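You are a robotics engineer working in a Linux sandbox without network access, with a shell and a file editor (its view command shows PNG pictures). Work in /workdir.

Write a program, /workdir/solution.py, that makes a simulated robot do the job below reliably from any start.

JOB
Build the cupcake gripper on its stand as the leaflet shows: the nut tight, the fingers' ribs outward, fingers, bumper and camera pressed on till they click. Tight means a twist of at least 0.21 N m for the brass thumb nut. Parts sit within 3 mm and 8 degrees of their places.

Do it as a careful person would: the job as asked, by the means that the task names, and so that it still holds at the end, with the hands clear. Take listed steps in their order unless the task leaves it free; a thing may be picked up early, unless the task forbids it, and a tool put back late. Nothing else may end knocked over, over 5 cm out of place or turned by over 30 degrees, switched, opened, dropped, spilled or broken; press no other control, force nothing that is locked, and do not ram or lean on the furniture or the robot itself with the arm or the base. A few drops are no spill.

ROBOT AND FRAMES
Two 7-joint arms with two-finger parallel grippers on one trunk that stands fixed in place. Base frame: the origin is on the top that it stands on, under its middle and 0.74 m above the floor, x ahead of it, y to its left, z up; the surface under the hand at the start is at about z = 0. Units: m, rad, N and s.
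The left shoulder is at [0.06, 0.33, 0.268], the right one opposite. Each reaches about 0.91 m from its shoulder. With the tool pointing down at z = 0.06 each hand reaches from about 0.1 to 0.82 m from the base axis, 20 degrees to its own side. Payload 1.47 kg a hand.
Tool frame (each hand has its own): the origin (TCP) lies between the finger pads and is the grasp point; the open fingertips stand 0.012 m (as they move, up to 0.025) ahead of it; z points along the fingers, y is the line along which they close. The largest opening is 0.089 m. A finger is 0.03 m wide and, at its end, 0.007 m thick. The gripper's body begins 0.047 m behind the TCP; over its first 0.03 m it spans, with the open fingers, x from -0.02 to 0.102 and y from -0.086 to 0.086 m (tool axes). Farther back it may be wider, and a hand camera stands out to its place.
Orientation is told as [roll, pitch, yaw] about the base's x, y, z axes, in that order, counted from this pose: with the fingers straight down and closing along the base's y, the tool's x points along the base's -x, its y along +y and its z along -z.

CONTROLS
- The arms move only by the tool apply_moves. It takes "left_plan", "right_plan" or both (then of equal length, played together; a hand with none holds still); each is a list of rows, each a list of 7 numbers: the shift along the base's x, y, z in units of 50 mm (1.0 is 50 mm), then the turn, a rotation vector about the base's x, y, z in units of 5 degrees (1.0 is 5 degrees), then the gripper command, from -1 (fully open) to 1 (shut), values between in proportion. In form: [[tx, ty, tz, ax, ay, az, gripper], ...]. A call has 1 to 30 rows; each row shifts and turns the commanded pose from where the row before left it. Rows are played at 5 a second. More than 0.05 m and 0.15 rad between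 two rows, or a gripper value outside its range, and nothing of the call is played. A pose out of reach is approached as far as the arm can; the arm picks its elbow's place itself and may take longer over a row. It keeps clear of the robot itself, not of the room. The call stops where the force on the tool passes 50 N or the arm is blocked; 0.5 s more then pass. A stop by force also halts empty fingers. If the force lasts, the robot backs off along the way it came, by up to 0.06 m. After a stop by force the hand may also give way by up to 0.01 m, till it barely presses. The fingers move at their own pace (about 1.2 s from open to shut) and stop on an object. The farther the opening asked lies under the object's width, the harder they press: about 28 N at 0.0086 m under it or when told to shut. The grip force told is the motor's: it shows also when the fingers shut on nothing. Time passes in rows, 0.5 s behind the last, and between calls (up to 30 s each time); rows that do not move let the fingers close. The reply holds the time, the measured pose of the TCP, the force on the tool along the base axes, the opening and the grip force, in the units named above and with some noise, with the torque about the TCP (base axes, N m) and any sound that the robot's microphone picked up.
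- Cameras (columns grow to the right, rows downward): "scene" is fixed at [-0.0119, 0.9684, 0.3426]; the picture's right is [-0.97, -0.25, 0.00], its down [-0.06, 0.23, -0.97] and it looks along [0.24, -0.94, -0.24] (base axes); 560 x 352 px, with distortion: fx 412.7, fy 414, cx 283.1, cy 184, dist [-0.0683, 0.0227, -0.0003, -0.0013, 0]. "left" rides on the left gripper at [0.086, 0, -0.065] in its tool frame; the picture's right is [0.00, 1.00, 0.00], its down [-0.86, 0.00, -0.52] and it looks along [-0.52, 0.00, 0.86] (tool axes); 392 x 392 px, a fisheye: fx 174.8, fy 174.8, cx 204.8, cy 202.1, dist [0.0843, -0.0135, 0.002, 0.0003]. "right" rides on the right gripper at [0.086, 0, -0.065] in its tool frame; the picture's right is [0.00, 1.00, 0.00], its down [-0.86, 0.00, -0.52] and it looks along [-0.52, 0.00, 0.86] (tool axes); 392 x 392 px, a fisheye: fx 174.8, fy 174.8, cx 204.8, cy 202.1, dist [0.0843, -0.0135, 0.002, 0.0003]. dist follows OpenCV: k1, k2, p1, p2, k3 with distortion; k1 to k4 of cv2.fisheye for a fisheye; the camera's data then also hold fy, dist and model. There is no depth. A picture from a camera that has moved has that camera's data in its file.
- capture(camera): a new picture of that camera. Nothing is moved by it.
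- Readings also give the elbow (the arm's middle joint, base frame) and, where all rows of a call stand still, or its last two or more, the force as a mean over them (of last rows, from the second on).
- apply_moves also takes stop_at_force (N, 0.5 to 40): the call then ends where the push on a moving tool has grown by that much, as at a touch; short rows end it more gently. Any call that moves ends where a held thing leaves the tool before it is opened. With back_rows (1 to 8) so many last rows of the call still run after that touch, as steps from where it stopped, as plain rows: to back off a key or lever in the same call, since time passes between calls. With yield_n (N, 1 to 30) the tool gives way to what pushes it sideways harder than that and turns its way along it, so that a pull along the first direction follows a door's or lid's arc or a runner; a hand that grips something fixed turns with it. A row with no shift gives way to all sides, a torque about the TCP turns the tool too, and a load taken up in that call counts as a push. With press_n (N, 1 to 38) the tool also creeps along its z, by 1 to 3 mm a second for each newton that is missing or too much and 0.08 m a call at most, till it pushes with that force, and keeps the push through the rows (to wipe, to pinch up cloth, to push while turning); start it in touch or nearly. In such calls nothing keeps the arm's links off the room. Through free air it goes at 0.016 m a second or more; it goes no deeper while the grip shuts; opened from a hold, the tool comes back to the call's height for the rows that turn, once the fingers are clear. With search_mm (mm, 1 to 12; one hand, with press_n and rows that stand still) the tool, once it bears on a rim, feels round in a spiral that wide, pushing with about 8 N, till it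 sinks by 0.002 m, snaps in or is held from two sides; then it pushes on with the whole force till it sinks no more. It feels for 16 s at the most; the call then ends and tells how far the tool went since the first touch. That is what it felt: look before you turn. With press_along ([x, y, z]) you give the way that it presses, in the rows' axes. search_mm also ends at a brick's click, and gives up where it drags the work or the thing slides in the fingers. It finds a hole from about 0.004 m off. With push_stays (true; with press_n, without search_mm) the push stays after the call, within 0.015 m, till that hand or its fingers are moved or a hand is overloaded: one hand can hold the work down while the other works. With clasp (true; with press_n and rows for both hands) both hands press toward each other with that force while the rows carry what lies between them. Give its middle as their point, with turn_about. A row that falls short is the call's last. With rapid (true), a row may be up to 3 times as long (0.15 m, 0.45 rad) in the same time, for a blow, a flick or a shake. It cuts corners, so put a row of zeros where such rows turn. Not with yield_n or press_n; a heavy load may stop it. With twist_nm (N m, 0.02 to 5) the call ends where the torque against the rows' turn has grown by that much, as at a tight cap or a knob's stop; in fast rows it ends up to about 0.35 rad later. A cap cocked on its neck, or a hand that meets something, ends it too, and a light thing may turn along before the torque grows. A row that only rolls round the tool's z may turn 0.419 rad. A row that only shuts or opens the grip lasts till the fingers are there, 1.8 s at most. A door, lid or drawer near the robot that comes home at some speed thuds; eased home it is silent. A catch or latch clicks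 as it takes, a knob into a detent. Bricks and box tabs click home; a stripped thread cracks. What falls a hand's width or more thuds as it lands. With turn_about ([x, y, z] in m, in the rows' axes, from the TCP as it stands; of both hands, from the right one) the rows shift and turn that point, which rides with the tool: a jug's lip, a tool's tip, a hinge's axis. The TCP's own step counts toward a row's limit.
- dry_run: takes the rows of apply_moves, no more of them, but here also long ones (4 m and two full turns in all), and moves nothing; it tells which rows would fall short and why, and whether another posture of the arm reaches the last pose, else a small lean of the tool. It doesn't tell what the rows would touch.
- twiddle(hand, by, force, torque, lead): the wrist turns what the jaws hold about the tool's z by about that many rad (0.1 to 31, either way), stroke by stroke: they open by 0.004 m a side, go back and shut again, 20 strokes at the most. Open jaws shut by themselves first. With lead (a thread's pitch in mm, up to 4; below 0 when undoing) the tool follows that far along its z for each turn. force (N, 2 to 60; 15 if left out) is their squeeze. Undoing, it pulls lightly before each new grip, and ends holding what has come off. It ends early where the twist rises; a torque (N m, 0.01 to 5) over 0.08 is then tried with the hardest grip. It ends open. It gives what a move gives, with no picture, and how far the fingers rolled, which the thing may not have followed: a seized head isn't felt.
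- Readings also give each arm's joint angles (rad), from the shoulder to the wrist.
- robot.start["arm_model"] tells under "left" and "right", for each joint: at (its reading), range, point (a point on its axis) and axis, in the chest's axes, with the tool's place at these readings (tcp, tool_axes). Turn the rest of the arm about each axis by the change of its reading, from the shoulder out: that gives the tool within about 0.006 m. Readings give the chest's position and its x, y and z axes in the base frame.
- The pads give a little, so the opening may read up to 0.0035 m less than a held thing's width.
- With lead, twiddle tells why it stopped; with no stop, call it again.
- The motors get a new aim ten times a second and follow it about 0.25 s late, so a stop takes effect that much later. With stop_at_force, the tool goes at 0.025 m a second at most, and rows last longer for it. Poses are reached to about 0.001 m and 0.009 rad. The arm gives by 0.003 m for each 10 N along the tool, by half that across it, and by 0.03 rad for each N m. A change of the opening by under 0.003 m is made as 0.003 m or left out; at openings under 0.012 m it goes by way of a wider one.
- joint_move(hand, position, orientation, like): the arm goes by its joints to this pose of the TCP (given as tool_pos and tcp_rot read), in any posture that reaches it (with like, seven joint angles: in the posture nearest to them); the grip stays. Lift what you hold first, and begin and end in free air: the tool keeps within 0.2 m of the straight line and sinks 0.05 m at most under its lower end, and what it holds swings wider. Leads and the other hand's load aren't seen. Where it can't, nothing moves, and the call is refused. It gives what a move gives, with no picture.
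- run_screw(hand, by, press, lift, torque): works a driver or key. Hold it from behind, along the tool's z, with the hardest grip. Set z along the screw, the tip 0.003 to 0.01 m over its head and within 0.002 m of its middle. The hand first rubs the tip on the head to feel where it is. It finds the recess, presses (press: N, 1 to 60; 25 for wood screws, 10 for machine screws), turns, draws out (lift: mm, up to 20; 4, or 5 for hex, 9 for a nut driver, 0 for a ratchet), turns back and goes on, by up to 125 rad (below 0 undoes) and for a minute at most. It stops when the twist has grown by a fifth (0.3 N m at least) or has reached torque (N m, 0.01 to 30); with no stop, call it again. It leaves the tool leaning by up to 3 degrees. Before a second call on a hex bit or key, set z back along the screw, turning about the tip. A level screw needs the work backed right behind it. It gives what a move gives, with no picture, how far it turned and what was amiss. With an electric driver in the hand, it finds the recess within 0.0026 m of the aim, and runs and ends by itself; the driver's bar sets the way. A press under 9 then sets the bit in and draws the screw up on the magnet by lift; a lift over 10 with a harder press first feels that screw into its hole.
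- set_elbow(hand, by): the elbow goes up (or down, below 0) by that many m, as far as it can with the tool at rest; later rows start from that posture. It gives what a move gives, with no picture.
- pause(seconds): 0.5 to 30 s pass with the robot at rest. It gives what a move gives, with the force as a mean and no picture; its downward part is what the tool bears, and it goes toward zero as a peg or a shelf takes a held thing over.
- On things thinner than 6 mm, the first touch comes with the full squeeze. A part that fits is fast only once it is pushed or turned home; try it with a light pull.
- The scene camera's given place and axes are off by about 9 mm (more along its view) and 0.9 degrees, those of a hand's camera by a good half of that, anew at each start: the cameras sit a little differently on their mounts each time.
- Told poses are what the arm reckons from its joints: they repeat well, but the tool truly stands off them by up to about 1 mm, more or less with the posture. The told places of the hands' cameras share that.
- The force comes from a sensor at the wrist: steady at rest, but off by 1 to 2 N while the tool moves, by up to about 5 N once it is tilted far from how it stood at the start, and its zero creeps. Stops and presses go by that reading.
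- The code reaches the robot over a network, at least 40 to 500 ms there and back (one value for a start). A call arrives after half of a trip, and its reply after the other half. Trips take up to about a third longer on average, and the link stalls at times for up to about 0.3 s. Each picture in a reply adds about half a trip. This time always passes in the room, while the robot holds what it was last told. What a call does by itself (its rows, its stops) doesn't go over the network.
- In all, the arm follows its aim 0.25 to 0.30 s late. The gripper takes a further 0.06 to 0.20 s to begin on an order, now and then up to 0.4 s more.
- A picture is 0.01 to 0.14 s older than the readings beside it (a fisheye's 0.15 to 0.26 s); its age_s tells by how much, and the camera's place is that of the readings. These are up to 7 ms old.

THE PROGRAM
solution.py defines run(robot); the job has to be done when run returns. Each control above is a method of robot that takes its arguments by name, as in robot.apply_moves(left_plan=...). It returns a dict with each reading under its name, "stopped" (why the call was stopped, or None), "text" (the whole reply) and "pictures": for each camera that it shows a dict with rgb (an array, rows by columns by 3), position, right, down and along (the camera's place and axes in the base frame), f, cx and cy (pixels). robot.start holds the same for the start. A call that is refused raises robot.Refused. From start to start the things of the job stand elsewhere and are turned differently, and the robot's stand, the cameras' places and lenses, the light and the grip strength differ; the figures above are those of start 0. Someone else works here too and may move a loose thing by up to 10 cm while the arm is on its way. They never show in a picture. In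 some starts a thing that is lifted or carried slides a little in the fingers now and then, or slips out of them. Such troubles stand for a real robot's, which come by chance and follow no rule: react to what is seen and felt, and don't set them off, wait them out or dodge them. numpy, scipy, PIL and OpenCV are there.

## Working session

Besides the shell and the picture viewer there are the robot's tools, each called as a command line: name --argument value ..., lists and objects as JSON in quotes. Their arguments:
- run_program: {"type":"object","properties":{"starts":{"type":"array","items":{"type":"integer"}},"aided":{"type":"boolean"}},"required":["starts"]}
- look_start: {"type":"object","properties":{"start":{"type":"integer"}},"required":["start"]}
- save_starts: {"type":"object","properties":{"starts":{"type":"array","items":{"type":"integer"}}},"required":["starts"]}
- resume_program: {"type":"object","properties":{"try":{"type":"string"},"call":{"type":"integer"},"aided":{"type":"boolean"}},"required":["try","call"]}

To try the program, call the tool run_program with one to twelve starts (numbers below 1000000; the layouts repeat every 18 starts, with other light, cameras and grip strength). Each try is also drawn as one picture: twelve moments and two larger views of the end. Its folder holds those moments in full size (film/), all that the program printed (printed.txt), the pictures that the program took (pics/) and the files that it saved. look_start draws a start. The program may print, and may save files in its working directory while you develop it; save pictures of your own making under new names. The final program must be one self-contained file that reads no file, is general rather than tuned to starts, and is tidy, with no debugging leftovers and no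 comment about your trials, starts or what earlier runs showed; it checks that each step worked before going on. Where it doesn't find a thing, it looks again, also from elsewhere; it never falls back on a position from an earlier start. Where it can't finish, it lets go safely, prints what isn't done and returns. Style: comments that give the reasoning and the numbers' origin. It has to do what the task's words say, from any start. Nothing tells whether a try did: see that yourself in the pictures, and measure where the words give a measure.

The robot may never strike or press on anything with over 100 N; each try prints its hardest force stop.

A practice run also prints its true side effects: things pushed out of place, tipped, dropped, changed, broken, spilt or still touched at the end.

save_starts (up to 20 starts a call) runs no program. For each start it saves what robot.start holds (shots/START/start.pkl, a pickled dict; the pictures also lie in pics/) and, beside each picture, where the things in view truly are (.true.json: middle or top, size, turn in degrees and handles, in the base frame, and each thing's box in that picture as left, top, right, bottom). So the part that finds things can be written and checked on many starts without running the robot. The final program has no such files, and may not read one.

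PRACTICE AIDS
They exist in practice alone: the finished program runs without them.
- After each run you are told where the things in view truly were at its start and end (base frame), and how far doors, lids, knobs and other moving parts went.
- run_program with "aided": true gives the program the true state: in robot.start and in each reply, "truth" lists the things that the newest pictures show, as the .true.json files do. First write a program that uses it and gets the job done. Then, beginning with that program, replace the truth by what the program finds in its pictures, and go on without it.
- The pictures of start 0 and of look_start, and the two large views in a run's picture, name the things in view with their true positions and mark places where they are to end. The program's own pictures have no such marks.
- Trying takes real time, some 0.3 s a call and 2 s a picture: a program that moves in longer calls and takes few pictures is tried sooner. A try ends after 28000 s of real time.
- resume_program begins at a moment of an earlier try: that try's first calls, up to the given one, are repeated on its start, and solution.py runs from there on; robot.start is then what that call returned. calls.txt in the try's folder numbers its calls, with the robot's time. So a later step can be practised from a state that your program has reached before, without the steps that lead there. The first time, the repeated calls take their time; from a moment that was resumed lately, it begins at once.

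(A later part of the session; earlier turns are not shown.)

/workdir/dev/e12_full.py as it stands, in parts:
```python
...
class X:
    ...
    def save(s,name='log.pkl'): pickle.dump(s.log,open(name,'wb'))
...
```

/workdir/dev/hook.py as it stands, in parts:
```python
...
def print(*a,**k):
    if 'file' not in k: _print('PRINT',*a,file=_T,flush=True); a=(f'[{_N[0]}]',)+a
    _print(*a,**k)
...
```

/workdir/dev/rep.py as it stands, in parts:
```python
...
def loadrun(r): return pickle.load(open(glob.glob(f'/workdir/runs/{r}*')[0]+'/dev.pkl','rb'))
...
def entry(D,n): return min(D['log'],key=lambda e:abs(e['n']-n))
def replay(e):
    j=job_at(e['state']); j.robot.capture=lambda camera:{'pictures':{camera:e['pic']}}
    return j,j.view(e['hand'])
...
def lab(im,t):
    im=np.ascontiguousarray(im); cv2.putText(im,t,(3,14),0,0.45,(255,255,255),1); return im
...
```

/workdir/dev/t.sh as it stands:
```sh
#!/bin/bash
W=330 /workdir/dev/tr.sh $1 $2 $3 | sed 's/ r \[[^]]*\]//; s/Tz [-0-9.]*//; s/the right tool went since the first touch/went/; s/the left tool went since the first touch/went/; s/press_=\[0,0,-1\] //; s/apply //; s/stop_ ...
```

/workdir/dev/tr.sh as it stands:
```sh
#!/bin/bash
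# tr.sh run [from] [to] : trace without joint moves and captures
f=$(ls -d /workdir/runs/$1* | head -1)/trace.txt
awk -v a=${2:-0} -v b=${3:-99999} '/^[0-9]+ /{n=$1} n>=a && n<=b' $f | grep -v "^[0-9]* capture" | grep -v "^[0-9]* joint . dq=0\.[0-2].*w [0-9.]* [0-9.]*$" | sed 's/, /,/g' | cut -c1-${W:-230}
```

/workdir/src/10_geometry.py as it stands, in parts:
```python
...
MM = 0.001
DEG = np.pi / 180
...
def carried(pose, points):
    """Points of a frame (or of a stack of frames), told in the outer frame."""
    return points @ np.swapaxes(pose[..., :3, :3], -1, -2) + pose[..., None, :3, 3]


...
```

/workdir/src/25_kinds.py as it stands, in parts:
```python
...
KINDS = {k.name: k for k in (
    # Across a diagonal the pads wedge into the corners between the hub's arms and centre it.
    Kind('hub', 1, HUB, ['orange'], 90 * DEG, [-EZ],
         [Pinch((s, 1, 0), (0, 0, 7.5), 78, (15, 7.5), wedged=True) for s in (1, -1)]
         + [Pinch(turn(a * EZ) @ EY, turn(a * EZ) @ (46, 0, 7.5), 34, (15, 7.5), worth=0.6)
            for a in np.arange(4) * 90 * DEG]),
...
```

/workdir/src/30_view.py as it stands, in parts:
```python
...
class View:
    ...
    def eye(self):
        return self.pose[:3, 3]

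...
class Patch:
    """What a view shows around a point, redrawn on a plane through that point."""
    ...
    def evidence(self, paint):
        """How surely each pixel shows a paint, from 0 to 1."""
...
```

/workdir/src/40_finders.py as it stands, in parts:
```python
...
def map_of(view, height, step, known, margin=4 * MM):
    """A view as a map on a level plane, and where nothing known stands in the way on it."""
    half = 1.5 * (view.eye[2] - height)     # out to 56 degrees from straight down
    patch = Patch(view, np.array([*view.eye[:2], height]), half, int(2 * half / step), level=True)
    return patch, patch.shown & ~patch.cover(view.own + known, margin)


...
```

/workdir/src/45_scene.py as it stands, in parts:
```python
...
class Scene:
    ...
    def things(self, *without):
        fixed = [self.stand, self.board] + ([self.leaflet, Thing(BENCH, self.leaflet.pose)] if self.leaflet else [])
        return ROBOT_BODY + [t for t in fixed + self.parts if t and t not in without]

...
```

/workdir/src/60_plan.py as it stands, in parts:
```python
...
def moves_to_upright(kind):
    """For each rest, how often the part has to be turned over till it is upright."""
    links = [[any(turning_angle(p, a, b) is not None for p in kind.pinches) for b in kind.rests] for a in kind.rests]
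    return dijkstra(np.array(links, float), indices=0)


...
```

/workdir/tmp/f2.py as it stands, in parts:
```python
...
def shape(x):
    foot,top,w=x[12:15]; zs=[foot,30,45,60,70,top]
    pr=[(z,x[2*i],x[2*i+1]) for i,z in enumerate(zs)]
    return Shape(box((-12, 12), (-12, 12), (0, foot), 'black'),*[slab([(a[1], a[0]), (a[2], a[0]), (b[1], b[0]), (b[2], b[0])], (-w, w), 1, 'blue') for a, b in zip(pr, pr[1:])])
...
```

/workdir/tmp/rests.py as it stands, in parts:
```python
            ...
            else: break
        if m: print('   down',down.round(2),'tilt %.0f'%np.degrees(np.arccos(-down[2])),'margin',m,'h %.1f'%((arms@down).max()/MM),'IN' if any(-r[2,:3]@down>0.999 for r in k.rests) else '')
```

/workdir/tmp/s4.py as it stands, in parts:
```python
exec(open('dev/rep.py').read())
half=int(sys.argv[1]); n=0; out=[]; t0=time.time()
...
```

View /workdir/tmp/v97.png

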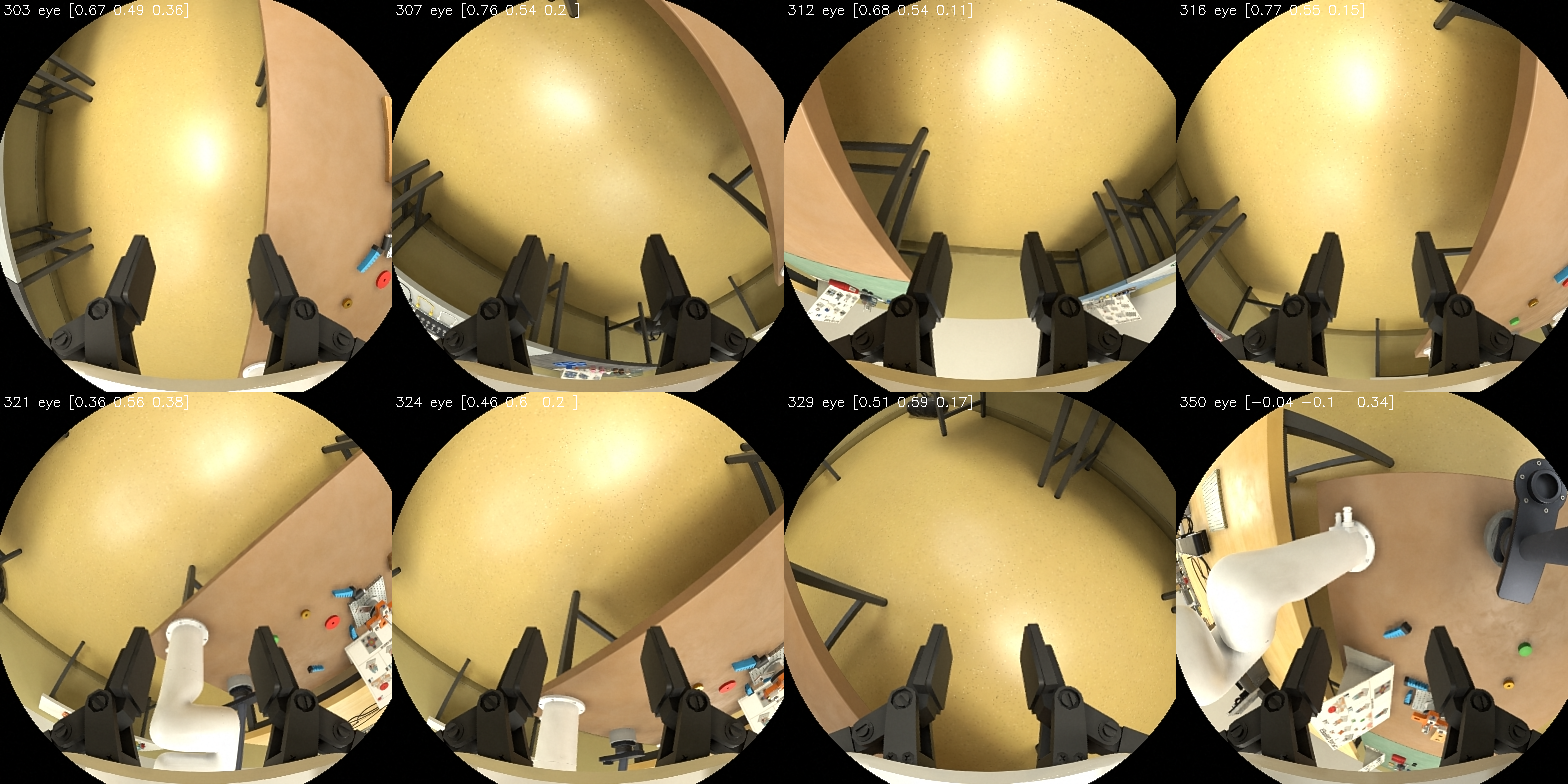

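```bash
cd /workdir; cat src/30_view.py; sed -n 1,200p src/70_body.py
```

```text
# --------------------------------------------------------------------------
# Pictures
# --------------------------------------------------------------------------

class View:
    """A picture of a hand's fisheye, with the camera's frame (right, down, along).
    `hue` is that of the table in this camera's other pictures, if it is known."""

    def __init__(self, picture, hue=None):
        self.data = picture
        self.rgb = np.asarray(picture['rgb'], np.float32)
        self.told = frame(np.column_stack([picture[k] for k in ('right', 'down', 'along')]),
                          picture['position'])
        self.pose = self.told
        self.own = []               # the robot's moving parts, as they stood
        self.table, self.hue = self.table_colour(hue)

    @property
    def eye(self):
        return self.pose[:3, 3]

    def pixels(self, points, pose=None):
        pose = self.pose if pose is None else pose
        rays = (points - pose[:3, 3]) @ pose[:3, :3]
        across = np.hypot(rays[..., 0], rays[..., 1]) + 1e-12
        angle = np.arctan2(across, rays[..., 2])
        bent = angle * np.polyval([*self.data['dist'][::-1], 1], angle ** 2) / across
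        return np.stack([self.data['cx'] + self.data['f'] * bent * rays[..., 0],
                         self.data['cy'] + self.data['fy'] * bent * rays[..., 1]], -1)

    def colours(self, points):
        """The colours in which a grid of points appears, and where the lens shows them at all."""
        spots = self.pixels(points).astype(np.float32)
        radius = np.hypot(spots[..., 0] - self.data['cx'], spots[..., 1] - self.data['cy'])
        # The round picture of the lens fades out from about 198 px off its middle.
        shown = (radius < 197) & (spots > 1).all(-1) & (spots < np.array(self.rgb.shape[1::-1]) - 2).all(-1)
        return cv2.remap(self.rgb, spots, None, cv2.INTER_CUBIC).clip(0), shown

    def table_colour(self, hue):
        """The brown of the table top, and its hue (red and blue over green, as logarithms). All
        colours are judged against it, which takes out the light and the camera's cast."""
        spread = np.linspace(-1.2, 1.2, 50) * max(self.eye[2], 0.2)
        ground = np.stack([*np.meshgrid(spread, spread), np.zeros((50, 50))], -1) + self.eye * (1, 1, 0)
        rgb, shown = self.colours(ground)
        rgb = rgb[shown & (rgb[..., 1] > 30)] + 1
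        hues = np.log(rgb[:, ::2] / rgb[:, 1:2])

        def around(middle, width):
            off = np.linalg.norm(hues - middle, axis=1)
            return off <= max(width, np.quantile(off, 0.02))
        if hue is None:
            # Its red is 1.22 and its blue 0.785 of its green, give or take 20 % for a camera's cast.
            # Paper, plate and bench may come as near to that, but of the common hues it is the reddest.
            near = hues[around(np.log([1.22, 0.785]), 0.22)]
            alike = (np.linalg.norm(near[:, None] - near, axis=2) < 0.04).sum(1)
            hue = max(near[alike > 0.3 * alike.max()], key=lambda h: h[0])
        for _ in range(3):
            brown = around(hue, 0.1)
            hue = np.median(hues[brown], axis=0)
        return np.median(rgb[brown], axis=0), hue


class Patch:
    """What a view shows around a point, redrawn on a plane through that point."""

    def __init__(self, view, centre, half, size, level=False):
        self.view, self.centre, self.size, self.step = view, np.array(centre), size, 2 * half / size
        along = -EZ if level else unit(centre - view.eye)
        right = EX if level else unit(np.cross(view.pose[:3, 1], along))
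        self.axes = np.column_stack([right, np.cross(along, right), along])
        self.foot = (self.centre - view.eye) @ self.axes
        rows, cols = np.indices((size, size))
        self.rgb, self.shown = view.colours(self.points(cols, rows))

    def points(self, cols, rows):
        offsets = (np.stack([cols, rows], -1) - (self.size - 1) / 2) * self.step
        return self.centre + offsets @ self.axes[:, :2].T

    def on_level(self, height):
        """Where each pixel's line of sight meets a level plane."""
        rays = self.points(*np.indices(self.shown.shape)[::-1]) - self.view.eye
        return self.view.eye + rays * (height - self.view.eye[2]) / np.minimum(rays[..., 2:], -MM)

    def spots(self, points):
        """Columns and rows of points; those that aren't in front are left out."""
        rays = (points - self.view.eye) @ self.axes
        rays = rays[rays[:, 2] > 0.02 * self.foot[2]]
        return (rays[:, :2] * self.foot[2] / rays[:, 2:] - self.foot[:2]) / self.step + (self.size - 1) / 2

    def fill(self, image, points, colour, zoom=1):
        spots = (self.spots(points) + 0.5) * zoom - 0.5
        if len(spots) > 2:
            outline = cv2.convexHull(np.round(spots.clip(-2e4, 2e4) * 16).astype(np.int32))
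            cv2.fillConvexPoly(image, outline, colour, shift=4)

    def cover(self, things, margin, counts=lambda piece, top: True):
        """The mask of what the things' pieces hide, widened by a margin. They are drawn from
        low to high, so a piece that doesn't count clears the mask where it lies over others."""
        mask = np.zeros((self.size, self.size), np.uint8)
        outlines = [(carried(thing.pose, piece.dots), piece) for thing in things for piece in thing.shape.pieces]
        for points, piece in sorted(outlines, key=lambda outline: outline[0][:, 2].max()):
            self.fill(mask, points, int(counts(piece, points[:, 2].max())))
        return cv2.distanceTransform(1 - mask, cv2.DIST_L2, 3) * self.step <= margin

    def draw(self, shape, pose, paints):
        """Which share of each pixel shows each paint of a shape (drawn three times as fine)."""
        image = np.zeros((3 * self.size, 3 * self.size, len(paints)), np.uint8)
        eye = (self.view.eye - pose[:3, 3]) @ pose[:3, :3]
        for piece in sorted(shape.pieces, key=lambda p: -np.linalg.norm(p.middle - eye)):
            self.fill(image, carried(pose, piece.corners), [255 * shows_as(piece.paint, p) for p in paints], 3)
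        small = cv2.resize(image, (self.size, self.size), interpolation=cv2.INTER_AREA)
        return small.reshape(self.size, self.size, -1).astype(np.float32) / 255

    def evidence(self, paint):
        """How surely each pixel shows a paint, from 0 to 1."""
        rgb = self.rgb / self.view.table
        # In a glint on brass the red is cut off (at 230 to 255); it is really about as strong as the green.
        glint = (self.rgb[..., 0] > 220) & (self.rgb[..., 2] < 0.7 * self.rgb[..., 1])
        rgb[glint, 0] = rgb[glint, :2].max(-1)
        light = rgb.mean(-1)
        tint = (rgb[..., 0] - rgb[..., 1] + 1j * (rgb[..., 2] - rgb[..., 1])) / (light + 0.02)
        if paint == 'table':
            return ramp(abs(tint - GREY / 5), 0.2, 0.12) * ramp(light, 0.3, 0.45)
        if paint in TINTS:
            share = tint / TINTS[paint][0]      # 0 on the table, 1 on the paint
            off_hue = abs(np.angle(share)) / DEG - TINTS[paint][1]
            found = ramp(share.real, 0.25, 0.75) * ramp(off_hue, 6, -6) * ramp(light, 0.15, 0.3)
            if paint == 'brass':
                # In a stronger glint the green is cut off too; a grey as bright would have 1.2 times
                # as much blue. Where it is all white, it counts as far as it borders on brass.
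                red, green, blue = self.rgb.transpose(2, 0, 1)
                washed = green > np.maximum(215, 0.94 * red)
                found = np.maximum(found, washed * (blue < 0.93 * green) * ramp(rgb[..., 2] - 1.16 * rgb[..., 1], 0, -0.3))
                found = np.maximum(found, ndimage.binary_propagation(found > 0.5, mask=washed | (found > 0.5)) & washed)
            return found
        # Glare greys the table too, by up to half: grey counts from the table's own nearby.
        share = tint / GREY
        bare = self.shown & (abs(share - 0.2) < 0.45) & (light > 0.6)
        reach = 0.015 / self.step
        glare = blurred(bare * share.real, reach) / (blurred(bare, reach) + 0.02)
        grey = ramp((share.real - glare) / (1 - glare), 0.3, 0.75) * ramp(abs(np.angle(share)) / DEG, 55, 40)
        dark = ramp(light, 0.45, 0.3)       # near black the hue is noise; no shadow is as dark
        if paint == 'cool':
            return np.maximum(grey, dark)
        not_blue = ramp(share.real, 2.3, 1.7)       # the fingers' blue lies on beyond grey
        if paint == 'white':
            return not_blue * grey * ramp(light, 0.5, 0.75)
        return not_blue * np.maximum(grey * (ramp(light, 0.95, 0.7) if paint == 'black' else 1), dark)


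# A paint's tint is red less green and (imaginary) blue less green, over the mean of the
# three, with the table's colour as 1, 1, 1. With it, the degrees that its hue may stray.
TINTS = {'orange': (0.49 - 0.43j, 23), 'red': (1.1 + 0.02j, 22), 'green': (-0.79 - 0.51j, 35),
         'blue': (-0.57 + 0.62j, 35), 'brass': (0.06 - 0.62j, 23)}
GREY = -0.165 + 0.21j
GREYS = ('white', 'metal', 'black')


def shows_as(paint, sought):
    return paint in {'grey': GREYS, 'cool': (*GREYS, 'blue')}.get(sought, (sought,))


def ramp(value, none, full):
    return np.clip((value - none) / (full - none), 0, 1).astype(np.float32)


def blurred(image, sigma):
    return cv2.GaussianBlur(image.astype(np.float32), (0, 0), sigma).reshape(image.shape)


# --------------------------------------------------------------------------
# The robot's calls, in frames
# --------------------------------------------------------------------------

class Body:
    """Each arm's told poses are off by about 1 mm; `bias` brings both into one frame at the stand."""

    def __init__(self, robot):
        self.robot, self.reading = robot, robot.start
        self.arms = {hand: Arm(robot.start, hand) for hand in HANDS}
        self.asked = dict.fromkeys(HANDS, OPEN)     # the openings last asked for
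        self.correction = dict.fromkeys(HANDS, np.eye(4))
        self.bias = dict.fromkeys(HANDS, np.zeros(3))
        self.hues = {}      # of the table in each camera's first picture, which shows most of it
        self.clicked = False

    def call(self, name, **arguments):
        self.reading = getattr(self.robot, name)(**arguments)
        self.clicked |= any(line.startswith('heard') and ('snap' in line or 'click' in line)
                            for line in self.reading['text'].splitlines())
        return self.reading['stopped']

    def tool(self, hand):
        rot = Rotation.from_euler('xyz', self.reading[hand + '_tcp_rot']).as_matrix() @ FINGERS_DOWN
        return frame(rot, self.reading[hand + '_tool_pos'] - self.bias[hand])

    def joints(self, hand):
        return np.array(self.reading[hand + '_joint angles'])

    def width(self, hand):
        return self.reading[hand + '_width']

    def squeeze(self, hand):
        return self.reading[hand + '_grasp_force']

    def off(self, hand, pose):
        """How far the tool is from a pose, a turn counting by what it moves 0.06 m away."""
        tool = self.tool(hand)
        return max(np.linalg.norm(tool[:3, 3] - pose[:3, 3]), 0.06 * np.linalg.norm(rotation_between(tool, pose)))

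    def play(self, hand, twists, **options):
        """Plays rows of (shift, turn) in m and rad; gives why it stopped early, or None."""
        grip = float(np.clip(1 - 2 * self.asked[hand] / OPEN, -1, 1))
        rows = [[*map(float, twist / np.repeat([0.05, 5 * DEG], 3)), grip] for twist in twists]
        for first in range(0, len(rows), 30):
            stopped = self.call('apply_moves', **{hand + '_plan': rows[first:first + 30]}, **options)
            if stopped:
                return stopped
        return None

    def move(self, hand, *poses, step=0.015, **options):
        """Straight moves from pose to pose. A last row at rest lets the arm, which lags by 0.3 s, catch up."""
        way = through([self.tool(hand), *poses], step)
        twists = [np.r_[b[:3, 3] - a[:3, 3], rotation_between(a, b)] for a, b in zip(way, way[1:])]
        return self.play(hand, twists + [np.zeros(6)], **options)

    def settle(self, hand, pose, **options):
        """A move ends up to 1.5 mm off; one or two more bring that to about 0.5 mm."""
        for _ in range(3):
            stopped = self.move(hand, pose, **options)
            if stopped or self.off(hand, pose) < 0.6 * MM:
                break
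        return stopped

    def set_jaws(self, hand, opening):
        if opening != self.asked[hand]:
            self.asked[hand] = opening
            self.play(hand, np.zeros((3, 6)))

    def swing(self, hand, posture):
        """Moves the joints to a posture, in legs so short that the robot takes each straight.
        Gives why it stopped early, or None."""
        start = self.joints(hand)
        for q in np.linspace(start, posture, int(abs(posture - start)[:6].max() / 0.9) + 2)[1:]:
            tools = self.arms[hand].chain(np.linspace(self.joints(hand), q, 9)[1:])[0]
            angles = Rotation.from_matrix(tools[-1, :3, :3] @ FINGERS_DOWN).as_euler('xyz')
            try:
                stopped = self.call('joint_move', hand=hand, position=(tools[-1, :3, 3] + self.bias[hand]).tolist(),
                                    orientation=angles.tolist(), like=q.tolist())
            except self.robot.Refused:
                # Moves by the joints are refused with wide margins: lead the tool along the same way.
                stopped = self.move(hand, *tools, stop_at_force=15) or (self.off(hand, tools[-1]) > 0.01 and 'it fell short')
            if stopped:
                return stopped
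        return None

    def balls(self, hand, posture):
        """An arm with its open hand as balls that the other must keep out of: (middles, radii)."""
        tool, balls = self.arms[hand].links(posture)
        points = carried(tool[0], hand_points(OPEN)[0][::6])
        return np.vstack([balls[0], points]), np.r_[LINK_RADII, np.full(len(points), 25 * MM)] + GUARD

    def view(self, hand, picture=None):
        """A new picture of a hand's camera (or one of this moment), with the robot's own parts marked."""
        view = View(picture or self.robot.capture(camera=hand)['pictures'][hand], self.hues.get(hand))
        view.hand = hand
        self.hues.setdefault(hand, view.hue)
        for side in HANDS:
            view.own += gripper_things(self.tool(side), self.width(side), BARE_PALM if side == hand else PALM)
            view.own += [Thing(LINK_BALL, frame(pos=p)) for p in self.arms[side].links(self.joints(side))[1][0, :-2]]
        return self.corrected(view)

    def corrected(self, view):
        view.pose = shifted(view.told @ self.correction[view.hand], -self.bias[view.hand])
        return view
```

```bash
cd /workdir; cat src/60_plan.py; cat src/00_head.py
```

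```text
# --------------------------------------------------------------------------
# Planning one move of a part: where to take it, with which hand, and where to put it
# --------------------------------------------------------------------------

class Step:
    """One step of the leaflet. `pinches` are the kind's pinches for it, `tips` the heights on
    the part where the fingertips may end. Above the table: `rim` is where the part's underside
    meets what it goes onto, `depth` where the hand takes it, `seat` where it ends."""

    def __init__(self, kind, pinches, tips, rim, depth, seat, press, clicks=False, lean=0):
        self.kind, self.pinches = KINDS[kind], KINDS[kind].pinches[pinches]
        self.tips, self.rim, self.depth, self.seat = (np.array(v) * MM for v in (tips, rim, depth, seat))
        self.press, self.clicks, self.lean = press, clicks, lean * DEG


# The disc is let go on the stud, since the mounts are in the jaws' way below that. The nut
# slides down to where the thread takes. Clicks take 20 to 25 N; a loose fit only needs feeling for.
# For the camera the hand leans outward, which keeps it 10 mm off the fingers.
STEPS = [Step('hub', slice(2), (2, 4), 122, 66, 66, 8),
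         Step('mount', slice(1), (16, 17.5, 19), 81, 68, 68, 10),
         Step('disc', slice(12), (3, 4.5), 122, 96.5, 87, 8),
         Step('nut', slice(12), (4, 6), 122, 103, 103, 8),
         Step('bumper', slice(12), (3, 6), 122, 114, 114, 20, clicks=True),
         Step('finger', slice(1), (30,), 106, 97, 97, 25, clicks=True),
         Step('camera', slice(12), (16, 20), 50, 40, 40, 25, clicks=True, lean=16)]

LEAST_GAP = 1.4 * MM        # for the pads: parts and stand are known to about 1 mm
HOVER = 0.06                # the way back from a grip; from there the camera sees the part whole
DANGLE = 0.075              # a part is brought in this high: a finger that swings down in the jaws hangs by 0.06
MOST_LEAN = 66 * DEG        # of the tool from straight down


def grip_frame(pinch, approach, side, along=0.0, depth=0.0):
    """The tool in the part's frame, the pads' tips `depth` past the pinch's point."""
    closing = side * pinch.axis
    across = np.cross(closing, approach)
    return frame(np.column_stack([across, closing, approach]),
                 pinch.point + along * across + (depth - tip_ahead(pinch.reads)) * approach)


def fitting_grips(step):
    """The grips from above by which a part is put in its place, as (pinch, frames, worths)."""
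    for pinch, side in itertools.product(step.pinches, (1, -1)):
        approach = turn(-side * step.lean * pinch.axis) @ -EZ
        frames = [grip_frame(pinch, approach, side, depth=pinch.point[2] - tips) for tips in step.tips]
        yield pinch, np.array(frames), 1 - 0.1 * np.arange(len(frames))


def turning_angle(pinch, rest, new_rest):
    """By how much a part turns about the jaws' line from one rest to the other, or None if it can't."""
    up, new_up = rest[2, :3], new_rest[2, :3]
    if abs(up @ pinch.axis) > 0.35 or abs((up - new_up) @ pinch.axis) > 0.35:
        return None
    angle = np.arctan2(np.cross(up, new_up) @ pinch.axis, up @ new_up - (up @ pinch.axis) * (new_up @ pinch.axis))
    return angle if abs(angle) < 2 * MOST_LEAN - 20 * DEG else None


def moves_to_upright(kind):
    """For each rest, how often the part has to be turned over till it is upright."""
    links = [[any(turning_angle(p, a, b) is not None for p in kind.pinches) for b in kind.rests] for a in kind.rests]
    return dijkstra(np.array(links, float), indices=0)


def rough_pinches(part):
    """Level pinches round the whole of a part, the narrow ways preferred. It may turn as the jaws
    shut, down to its thinnest 10 mm, so these only serve to fetch it out of a bad spot."""
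    pinches, centre = [], part.kind.mass_centre
    for angle in np.arange(0, 180, 15) * DEG:
        axis = part.pose[:3, :3].T @ turn(angle * EZ) @ EX
        span = (part.shape.corners - centre) @ axis / MM
        if np.ptp(span) < 60:       # not a finger lengthwise: it would bend
            pinches.append(Pinch(axis, centre / MM + (span.min() + span.max()) / 2 * axis, np.ptp(span), (5, 5),
                                 reads=10, worth=1 - np.ptp(span) / 100))
    return pinches


def moving_grips(part, pinches, new_rest):
    """Grips by which a part can be set down in a rest, the least leaning first."""
    kind, found = part.kind, []
    rest = frame(part.pose[:3, :3], (0, 0, part.pose[2, 3]))
    offsets = np.array(list(itertools.product(np.arange(-12, 13, 2), np.arange(-3, 20)))) * MM
    for pinch in pinches:
        angle = turning_angle(pinch, rest, kind.rests[new_rest])
        if angle is None:
            continue
        down = -unit(rest[2, :3] - (rest[2, :3] @ pinch.axis) * pinch.axis)
        for lean in angle / 2 + np.array([0, 10, -10, 20, -20, 35, -35, 45, -45, 55, -55, 65, -65]) * DEG:
            worst = max(abs(lean), abs(lean - angle))
            if worst < (DEG if pinch.wedged else MOST_LEAN):
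                found += [(worst / 1.5 - pinch.worth, len(found) + n, pinch, turn(lean * pinch.axis) @ down, side)
                          for n, side in enumerate((1, -1))]
    for _, _, pinch, approach, side in sorted(found, key=lambda f: f[:2]):
        base = grip_frame(pinch, approach, side)
        across, ahead = (pinch.patch @ base[:3, [0, 2]]).T[:, None] - offsets.T[..., None]
        covered = ((abs(across) < PAD_HALF_WIDTH) & (ahead < 0) & (ahead > -PAD_LENGTH)).mean(1)
        worths = covered - 15 * abs(offsets[:, 0]) - 3 * offsets[:, 1]
        frames = np.tile(base, (len(offsets), 1, 1))
        frames[:, :3, 3] += offsets @ base[:3, [0, 2]].T
        good = (covered > 0.3) & ((offsets[:, 0] == 0) | (not pinch.wedged))
        points, radii = hand_points(pinch.reads)
        for lying in (rest, kind.rests[new_rest]):      # the hand has to stay above the table in both
            lowest = (points @ (lying[2, :3] @ base[:3, :3]) - radii).min()
            good &= frames[:, :, 3] @ lying[2] + lowest > LEAST_GAP + 0.3 * MM
        best = np.nonzero(good)[0][np.argsort(-worths[good])][:60]
        if len(best):
            yield pinch, frames[best], worths[best]


def has_failed(failed, hand, tool):
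    return any(h == hand and np.linalg.norm(pose[:3, 3] - tool[:3, 3]) < 0.015
               and np.linalg.norm(rotation_between(pose, tool)) < 8 * DEG for h, pose in failed)


class Reach:
    """One visit of a hand, to take a part or to leave it: the tool's poses on the way in and
    on the way out, the postures at their far ends, and how wide the jaws stand while empty."""

    def __init__(self, hand, way_in, way_out, opening, first, last, cost):
        self.hand, self.way_in, self.way_out, self.opening = hand, way_in, way_out, opening
        self.first, self.last, self.cost = first, last, cost
        self.is_open = None         # whether there are ways to it and from it, once that is known

    @property
    def tool(self):
        return self.way_in[-1]


class Move:
    """A part's move: its grip, the two visits, where it ends, and whether that is its place."""

    def __init__(self, pinch, grip, take, leave, goal, final):
        self.pinch, self.grip, self.take, self.leave, self.goal, self.final = pinch, grip, take, leave, goal, final


class Planner:
    """Plans for one part among the things as they now stand."""

    def __init__(self, arms, parked, things, stand, spots, failed):
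        self.arms, self.parked, self.things, self.stand = arms, parked, things, stand
        self.spots, self.failed = spots, failed      # free places on the table; (hand, pose) that failed
        self.seat_visits = {}

    def room(self, hand, opening, extra=(), load=None):
        return Room(self.arms[hand], self.things + list(extra), opening, load, self.parked[hand])

    def visit(self, hand, way_in, way_out, opening, gap):
        """The best posture in which an arm gets along both ways, as a Reach, or None."""
        arm, tool = self.arms[hand], way_in[-1]
        if has_failed(self.failed, hand, tool) or has_failed(self.failed, hand, way_in[0]):
            return None
        q = arm.postures(tool)
        if not len(q):
            return None
        inward, good_in = arm.follow(q, through(way_in[::-1], 0.015))
        outward, good_out = arm.follow(q, through(way_out, 0.015))
        room, best = self.room(hand, opening), None
        for index in np.nonzero(good_in & good_out)[0][:8]:
            trail = np.vstack([inward[:, index], outward[:, index]])
            body = room.body_gaps(trail).min()
            cost = arm.strain(trail).max() + 60 * max(0, 0.015 - body) + 200 * max(0, 5 * MM - gap)
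            if body > 0 and (best is None or cost < best.cost):
                best = Reach(hand, way_in, way_out, opening, inward[-1, index], outward[-1, index], cost)
                if body > 0.015:
                    break
        return best

    def takes(self, part, pinch, frames, worths, hands=HANDS):
        """For the best of these grips that has room: (grip, visit) for each hand that reaches it."""
        tools, best = part.pose @ frames, None
        shut = self.room(HANDS[0], pinch.reads).hand_gaps(tools)
        tools, frames, worths, shut = (v[shut > LEAST_GAP] for v in (tools, frames, worths, shut))
        for spare in (20, 12, 7) if len(tools) else ():
            opening = min(OPEN, pinch.width + spare * MM)
            empty = self.room(HANDS[0], opening, [part])
            gap = np.minimum(shut, empty.hand_gaps(tools))
            # The table is known better than anything else, so other things get more room.
            beside = gaps(carried(tools, empty.points), empty.radii, self.things, 6 * MM, table=False)
            scores = np.where(gap > LEAST_GAP, worths + 60 * gap.clip(max=4 * MM) + 25 * beside + spare / 200, -np.inf)
            if scores.max() > (best[0] if best else -np.inf):
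                best = scores.max(), scores.argmax(), opening, empty, beside[scores.argmax()]
        if best is None:
            return []
        _, index, opening, empty, gap = best
        tool, grip = tools[index], frames[index]
        back = -tool[:3, 2]
        outward = unit((part.middle - self.stand.pose[:3, 3]) * (1, 1, 0))
        ways_in = [[shifted(tool, HOVER * back), tool], [shifted(tool, HOVER * EZ), tool],
                   [shifted(tool, HOVER * EZ + 0.04 * outward), shifted(tool, 0.04 * outward), tool]]
        way_in = next((w for w in ways_in if empty.hand_gaps(through(w, 5 * MM)).min() > LEAST_GAP), None)
        # A part may touch its neighbour as it lies, or lie partly under the bracket.
        loaded = self.room(HANDS[0], pinch.reads, load=carried(inverse(grip), part.kind.skin))
        least = min(loaded.hand_gaps(tool[None])[0], 0) - 0.7 * MM
        aside = 3 * MM * EZ + 0.03 * outward
        ways_out = [[tool, shifted(tool, HOVER * EZ)], [tool, shifted(tool, aside), shifted(tool, aside + HOVER * EZ)],
                    [tool, shifted(tool, HOVER * unit(back + EZ))], [tool, shifted(tool, 3 * MM * EZ), shifted(tool, HOVER * back)]]
        way_out = next((w for w in ways_out if loaded.hand_gaps(through(w, 4 * MM)).min() > least), None)
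        if way_in is None or way_out is None:
            return []
        visits = [self.visit(hand, way_in, way_out, opening, gap) for hand in hands]
        return sorted(((grip, v) for v in visits if v), key=lambda pair: pair[1].cost)

    def leaves(self, hand, kind, pinch, grip, goal, rise):
        """The visit that brings a part down to a goal from `rise` above and backs off, or None."""
        tool = goal @ grip
        way_in = [shifted(tool, rise * EZ), tool]
        way_out = [tool, shifted(tool, -max(rise, HOVER) * tool[:3, 2])]
        gap = self.room(hand, pinch.reads).hand_gaps(through(way_in)).min()
        for spare in (16, 10, 6) if gap > LEAST_GAP else ():
            opening = min(OPEN, pinch.width + spare * MM)
            free = self.room(hand, opening, [Thing(kind.shape, goal)]).hand_gaps(through(way_out)).min()
            if free > LEAST_GAP:
                return self.visit(hand, way_in, way_out, opening, min(gap, free))
        return None

    def is_open(self, visit, part, pinch, grip, taking):
        """Whether the arm gets to a visit from the high posture, and back there."""
        if visit.is_open is None:
            high = np.array([0, *HIGH_POSTURE, visit.first[6]])
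            empty = self.room(visit.hand, visit.opening, [part])
            loaded = self.room(visit.hand, pinch.reads, load=carried(inverse(grip), part.kind.skin))
            before, after = (empty, loaded) if taking else (loaded, empty)
            visit.is_open = before.route(visit.first, high) is not None and after.route(visit.last, high) is not None
        return visit.is_open

    def fitting(self, part, step, seats, first_only=False):
        """The best move of an upright part straight to one of the seats, or None."""
        moves, rise = [], step.rim - step.depth + 0.04
        for pinch, frames, worths in fitting_grips(step):
            for grip, take in self.takes(part, pinch, frames, worths):
                for seat in seats:
                    goal = shifted(seat, (step.depth - step.seat) * EZ)
                    key = (take.hand, *np.round(goal @ grip, 3).ravel())
                    if key not in self.seat_visits:
                        self.seat_visits[key] = self.leaves(take.hand, part.kind, pinch, grip, goal, rise)
                    if self.seat_visits[key]:
                        moves.append(Move(pinch, grip, take, self.seat_visits[key], goal, True))
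            if moves and first_only:
                return moves[0]
        moves.sort(key=lambda m: m.take.cost + 2 * m.leave.cost + 0.2 * np.linalg.norm(m.take.last - m.leave.first))
        return next((m for m in moves if self.is_open(m.take, part, m.pinch, m.grip, True)
                     and self.is_open(m.leave, Part(part.kind, m.goal, 0), m.pinch, m.grip, False)), None)

    def better_rests(self, part):
        counts = moves_to_upright(part.kind)
        return [r for r in np.argsort(counts) if counts[r] < counts[part.kind.rest_of(part.pose)]]

    def gets_on(self, part, step, seats):
        """Whether a part that lay so could then be fitted, or at least turned toward upright."""
        if part.kind.rest_of(part.pose) == 0:
            return self.fitting(part, step, seats, first_only=True) is not None
        return any(self.takes(part, *grips) for rest in self.better_rests(part)
                   for grips in itertools.islice(moving_grips(part, part.kind.pinches, rest), 8))

    def places(self, hand, kind, pinch, grip, rest, posture):
        """Ways to set a held part down in a rest, as (visit, goal): up to four for each free
        spot, those that strain the arm last."""
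        loaded, strained = self.room(hand, pinch.reads, load=carried(inverse(grip), kind.skin)), []

        def usable(ways):
            return (way for way in ways if self.is_open(way[0], Part(kind, way[1], 0), pinch, grip, False))
        for spot in self.spots:
            goals = [kind.lying(rest, spot, yaw) for yaw in np.arange(0, 360, 30) * DEG]
            clear = gaps(carried(np.array(goals) @ grip, loaded.points), loaded.radii, self.things, table=False)
            ways = [(self.leaves(hand, kind, pinch, grip, goal, DANGLE), goal) for goal, gap in zip(goals, clear) if gap > 0.012]
            ways = sorted((way for way in ways if way[0]),
                          key=lambda way: way[0].cost + 0.3 * np.linalg.norm(posture - way[0].first))[:4]
            strained += [way for way in ways if way[0].cost > 2.5]
            yield from usable(way for way in ways if way[0].cost <= 2.5)
        yield from usable(sorted(strained, key=lambda way: way[0].cost))

    def setting_down(self, part, pinches, rest, step, seats):
        """A move to a free place on the table, in a given rest, from where the job gets on."""
        takes = ((pinch, grip, take) for pinch, frames, worths in moving_grips(part, pinches, rest)
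                 for grip, take in self.takes(part, pinch, frames, worths) if self.is_open(take, part, pinch, grip, True))
        for pinch, grip, take in itertools.islice(takes, 16):
            for leave, goal in self.places(take.hand, part.kind, pinch, grip, rest, take.last):
                if self.gets_on(Part(part.kind, goal, 0), step, seats):
                    return Move(pinch, grip, take, leave, goal, False)
        return None

    def next_move(self, part, step, seats):
        """Fit the part if that can be done now; else turn it toward upright; else move it into the open.
        One that has landed on something isn't seen as well, so it is first fetched down to the table."""
        rest = part.kind.rest_of(part.pose)
        if (part.pose - part.kind.rests[rest])[2] @ np.r_[part.kind.mass_centre, 1] > 2 * MM:
            move = self.rough_move(part, step, seats)
        else:
            move = self.fitting(part, step, seats) if rest == 0 else None
        for new_rest in self.better_rests(part) + [rest]:
            move = move or self.setting_down(part, part.kind.pinches, new_rest, step, seats)
        return move

    def rough_move(self, part, step, seats):
        return self.setting_down(part, rough_pinches(part), part.kind.rest_of(part.pose), step, seats)
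"""Builds the cupcake gripper on its stand, in the leaflet's order: hub, four finger mounts,
clamp disc, thumb nut (tightened), palm bumper, four fingers (ribs outward), camera.

Seeing      Only the hands' cameras are used. They are calibrated on the holes of the stand's
            plate. A part is found by its paint, and its pose by drawing its shape into the picture.
Planning    Each move of a part is planned anew against models of the arms and of all that stands
            on the table. A part that lies on its side or out of a hand's way is first stood up
            or set down in the open. One arm works at a time, the other waits aside.
Fitting     Parts are lowered till they bear and pushed home by feel: depth, clicks and the nut's
            twist tell whether they are in, and a look whether they stayed.
Mishaps     A part is looked at again just before each grip. One that has slid in the jaws is set
            down and taken anew; one that has slipped out is searched for.
"""
```

```bash
cd /workdir; export OMP_NUM_THREADS=1; cat > tmp/v97.py <<'E'
exec(open('dev/rep.py').read())
D=loadrun('040_start97')
ims=[];ev=[]
for n in (296,304,308,311,321,324):
    e=entry(D,n); j,v=replay(e)
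    print(e['n'],v.table.round(),v.hue.round(2),j.body.hues[e['hand']].round(2))
    patch, free = map_of(v, 12 * MM, v.eye[2] / 200, j.scene.things())
    ims.append(lab(cv2.resize(patch.rgb.clip(0,255).astype('u1'),(260,260)),f"{e['n']} eye {v.eye.round(2)}"))
    ev.append(cv2.resize((np.dstack([patch.evidence('brass'),patch.evidence('table'),patch.evidence('white')])*255*free[...,None]).astype('u1'),(260,260)))
b=[]
for n in (175,280,296,304,324,600):
    s=entry(D,n)['state']; b.append(cv2.resize((np.dstack([s['seen']*0.4,s['bare'],s['bare']])*255).astype('u1'),(260,260),interpolation=0))
from PIL import Image
Image.fromarray(np.vstack([np.hstack(ims),np.hstack(ev),np.hstack(b)])).save('tmp/v97.png')
E
python3 tmp/v97.py; W=140 dev/t.sh 040_start97 150 300 | grep -v "^[0-9]* [lr] " | head -60
```

```text
292 [146. 117.  86.] [ 0.23 -0.31] [ 0.23 -0.32]
303 [209. 167. 118.] [ 0.23 -0.34] [ 0.22 -0.32]
307 [188. 148. 103.] [ 0.23 -0.36] [ 0.22 -0.32]
312 [228. 182. 128.] [ 0.23 -0.35] [ 0.22 -0.32]
321 [193. 153. 107.] [ 0.23 -0.35] [ 0.22 -0.32]
324 [208. 165. 116.] [ 0.23 -0.35] [ 0.22 -0.32]
    HELD mount@[528.7,-40.0,108.5] y179 r0 d0.00 tilt0  truth[-1.7,1.0,-0.5] yaw179.0 tilt0
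INSPECT True mount@[528.6,-39.9,87.0] y179 r0 d0.15 [0.93 0.94]  truth[-0.6,-0.1,0.0] yaw179.0 tilt0 hub hub@[570.8,-40.5,73.5] y-1 r0 d0.17
STATE 158 mount
CHOSE mount@[874.0,-57.8,19.0] y134 r0 d0.16 right pinch2 lean45 open70 cost4.2/1.4 final=False goal[600.0,202.8,0.0] cpu36
    HELD mount@[600.2,199.9,94.5] y90 r0 d0.00 tilt0  truth[-0.2,0.1,-0.5] yaw90.0 tilt0
    - lost mount@[755.9,413.6,19.0] y3 r0 d0.37
    - lost nut@[627.4,459.7,8.0] y0 r0 d0.40
    ~ finger@[493.8,102.1,11.2] y-120 r2 d0.13 by 1.4  truth[-0.8,-0.1,-0.2] yaw-119.0 tilt92
STATE 189 mount
CHOSE mount@[599.9,200.3,19.0] y90 r0 d0.20 left pinch0 lean0 open44 cost0.1/0.5 final=True goal[571.4,4.5,68.0] cpu41
    - lost mount@[562.7,426.4,19.0] y177 r0 d0.40
    ~ finger@[494.3,102.8,11.2] y-119 r2 d0.18 by 1.6  truth[-1.3,-0.8,-0.2] yaw-119.0 tilt92
    ~ mount@[600.5,200.5,19.0] y89 r0 d0.15 by 1.1  truth[-0.5,-0.5,0.0] yaw90.0 tilt0
    HELD mount@[571.3,1.6,108.5] y89 r0 d0.00 tilt0  truth[-0.3,-0.6,-0.5] yaw89.0 tilt0
INSPECT True mount@[571.6,1.8,87.0] y89 r0 d0.15 [0.92 0.94]  truth[-0.6,-0.8,0.0] yaw89.0 tilt0 hub hub@[570.8,-40.5,73.5] y-1 r0 d0.17  tr
STATE 213 mount
    - lost disc@[420.4,8.6,4.5] y0 r0 d0.27
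    + new disc@[420.6,9.3,4.5] y0 r0 d0.57  truth[-1.6,-1.3,0.5] yaw18.0 tilt0
    + new nut@[383.2,562.2,8.0] y0 r0 d0.39  truth[-23.2,-429.2,-0.0] yaw-32.0 tilt0
```

View /workdir/tmp/v97.png

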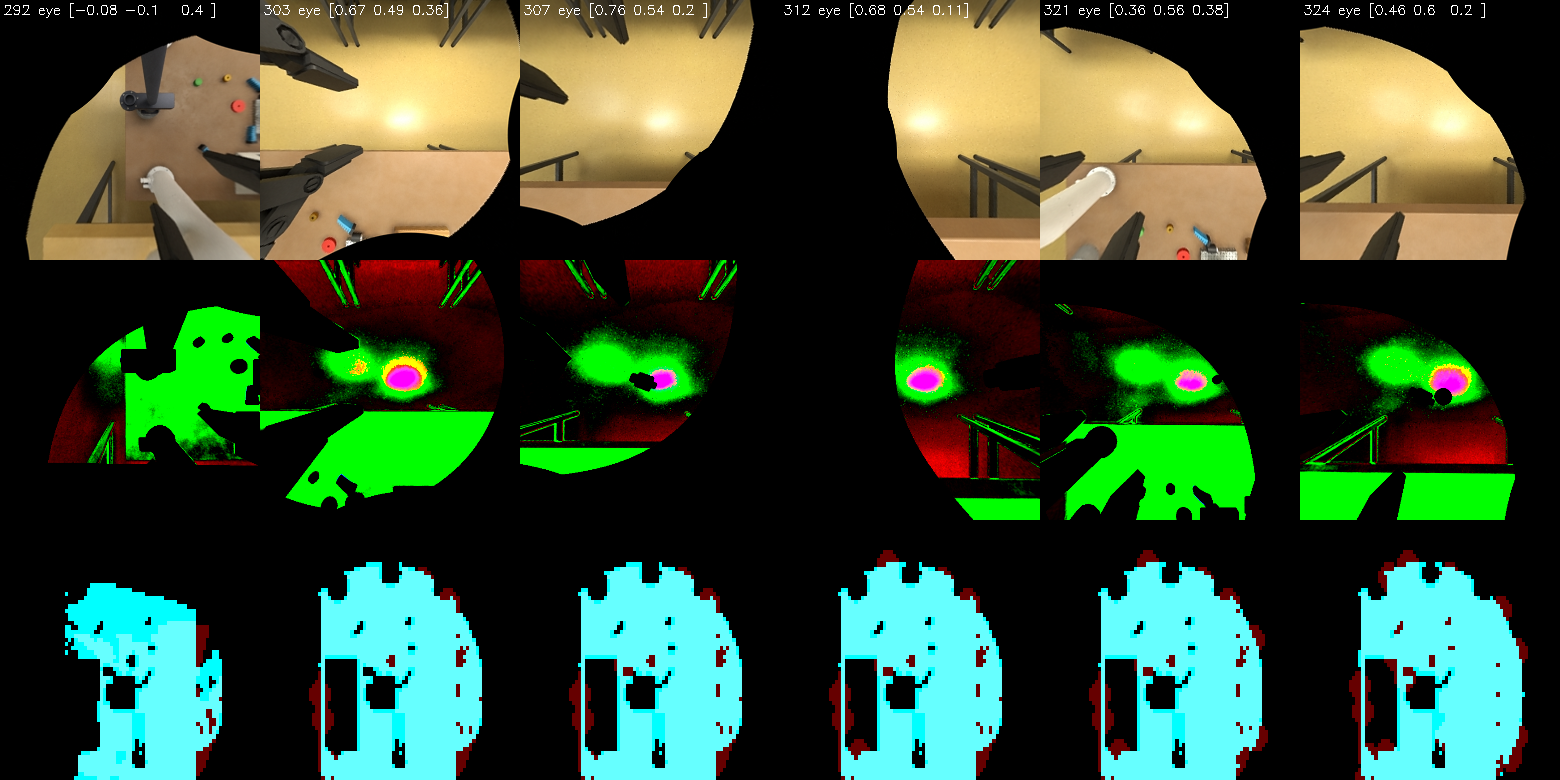

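```bash
cd /workdir; export OMP_NUM_THREADS=1; cat > tmp/v94.py <<'E'
exec(open('dev/rep.py').read())
D=loadrun('040_start94')
k=KINDS['mount']
for i,r in enumerate(k.rests): print(i,'up in part',r[2,:3].round(2),'tilt %.0f'%(np.arccos(r[2,2])/DEG),'mid z %.1f'%(1000*carried(r,k.shape.middle)[0,2]),'com z %.1f'%(1000*carried(r,k.mass_centre)[0,2]))
print(moves_to_upright(k),k.mass_centre)
rows=[]
for n in (293,302,315,318,337,348,353,364):
    e=entry(D,n); j,v=replay(e)
    T=[t for t in e['truth'] if 'mount' in t['name'] and t['tilt']>30]
    if n==293: print(T)
    c=np.array(T[0]['centre'])
    p=Patch(v,c,0.04,300)
    rows.append(lab(p.rgb.clip(0,255).astype('u1'),f"{e['n']} {(v.eye-c).round(2)}"))
from PIL import Image
Image.fromarray(np.vstack([np.hstack(rows[:4]),np.hstack(rows[4:])])).save('tmp/v94.png')
E
python3 tmp/v94.py; sed -n 1,60p dev/load.py; grep "PRINT" runs/040_start94/trace.txt | cut -c1-100
```

```text
0 up in part [0. 0. 1.] tilt 0 mid z 19.0 com z 18.6
1 up in part [-0. -1.  0.] tilt 90 mid z 11.8 com z 11.8
2 up in part [-0.65  0.   -0.76] tilt 140 mid z 20.1 com z 19.4
3 up in part [-0.  1.  0.] tilt 90 mid z 11.8 com z 11.8
4 up in part [ 0.65  0.   -0.76] tilt 139 mid z 16.5 com z 17.9
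5 up in part [-0.  0. -1.] tilt 180 mid z 19.0 com z 19.4
6 up in part [0.56 0.   0.83] tilt 34 mid z 19.2 com z 19.8
7 up in part [-0.8  0.   0.6] tilt 53 mid z 20.8 com z 19.2
[0. 1. 2. 1. 2. 2. 1. 1.] [-0.00108067  0.          0.01862502]
[{'name': 'white finger mount', 'centre': [0.2, 0.178, 0.018], 'size': [0.051, 0.024, 0.038], 'yaw': -172.0, 'tilt': 56, 'foot_top_z': [-0.011, 0.047]}]
import glob,sys,pickle,json
sys.path.insert(0,'/workdir/dev')
for f in sorted(glob.glob(__import__('os').environ.get('SRC','/workdir/src')+'/[0-9]*.py')): exec(compile(open(f).read(),f,'exec'))
from view import grid,wr
def overlay(patch,things,col=(255,255,0),zoom=1,gain=1.0):
    im=cv2.resize(np.clip(patch.rgb*gain,0,255).astype('u1'),None,fx=zoom,fy=zoom,interpolation=cv2.INTER_CUBIC)
    for t in things:
        for p in t.shape.pieces:
            P=carried(t.pose,p.corners); S=(patch.spots(P)+0.5)*zoom-0.5
            if len(S)<len(P): continue
            S=np.round(S.clip(-5000,5000)*16).astype(int); h=p.hull; eye=(patch.view.eye-t.pose[:3,3])@t.pose[:3,:3]
            front=h.equations[:,:3]@eye+h.equations[:,3]>0
            for i,s in enumerate(h.simplices):
                for k,j in enumerate(h.neighbors[i]):
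                    c=h.equations[i,:3]@h.equations[j,:3]
                    if front[i] and (not front[j] or c<0.8):
                        a,b=np.delete(s,k); cv2.line(im,tuple(S[a].tolist()),tuple(S[b].tolist()),col,1,cv2.LINE_AA,4)
    return im
def toolpose(r,h): return frame(Rotation.from_euler('xyz',r[h+'_tcp_rot']).as_matrix()@np.diag([-1.,1,-1]),r[h+'_tool_pos'])
def truepose(t):
    k=[k for n,k in KINDS.items() if t['name'].endswith(n) or (n=='hub' and 'hub' in t['name'])][0]; c=np.array(t['centre']); a=t['yaw']*DEG
    if k.name=='finger' and t['tilt']>45:
        A=np.array([np.cos(a),np.sin(a),0]); B=np.cross(EZ,A); R=np.c_[A,EZ,-B]; return k,frame(R,c+0.0025*A+0.039*B+[0,0,0.001])
    if k.name=='camera' and t['tilt']>45:
        A=np.array([np.cos(a),np.sin(a),0]); return k,frame(np.c_[-EZ,np.cross(EZ,A),A],c-0.0215*A)
    P=flat(c[0],c[1],a,t['foot_top_z'][0])
    if k.name=='mount': P=P@frame(pos=(0.003,0,0))
    if k.name=='finger': P=P@frame(pos=(0.0025,0,0))
    return k,P
PRINT Trying again: there is less room at the mount than it seemed.
PRINT Trying again: FORCED mount plate [269.0, -15.0, 32.0] tilt 0.
PRINT Trying again: FORCED mount board [200.0, 178.0, 18.0] tilt 56.
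PRINT Trying again: the mount is not where it was.
PRINT Trying again: the jaws shut to 28.3 mm on the mount.
PRINT Trying again: the jaws shut to 28.9 mm on the mount.
PRINT Trying again: the mount is not where it was.
PRINT Trying again: the mount is not where it was.
PRINT Trying again: the jaws shut to 28.9 mm on the mount.
PRINT Trying again: the mount is not where it was.
PRINT Trying again: the jaws shut to 29.9 mm on the mount.
PRINT Trying again: the mount is not where it was.
PRINT Trying again: the mount is not where it was.
PRINT Trying again: the mount is not where it was.
PRINT Trying again: the jaws shut to 28.9 mm on the mount.
PRINT Trying again: the jaws shut to 29.9 mm on the mount.
PRINT Trying again: the mount is not where it was.
PRINT Trying again: the mount is not where it was.
PRINT Trying again: the mount is not where it was.
PRINT Trying again: the jaws shut to 28.9 mm on the mount.
PRINT Trying again: the mount is not where it was.
PRINT Trying again: the jaws shut to 28.9 mm on the mount.
PRINT Trying again: the mount is not where it was.
PRINT Trying again: the mount is not where it was.
PRINT Trying again: the jaws shut to 28.9 mm on the mount.
PRINT Trying again: the mount is not where it was.
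PRINT Trying again: the mount is not where it was.
PRINT Trying again: the jaws shut to 28.3 mm on the mount.
PRINT Trying again: the jaws shut to 28.9 mm on the mount.
PRINT Trying again: the mount is not where it was.
PRINT Trying again: the jaws shut to 29.9 mm on the mount.
PRINT Trying again: the mount is not where it was.
PRINT Not finished, since the mount would not go into its place. Left to do: fit 1 x mount, fit 1 x 
PRINT calls 593 pics 90 cpu 129
```

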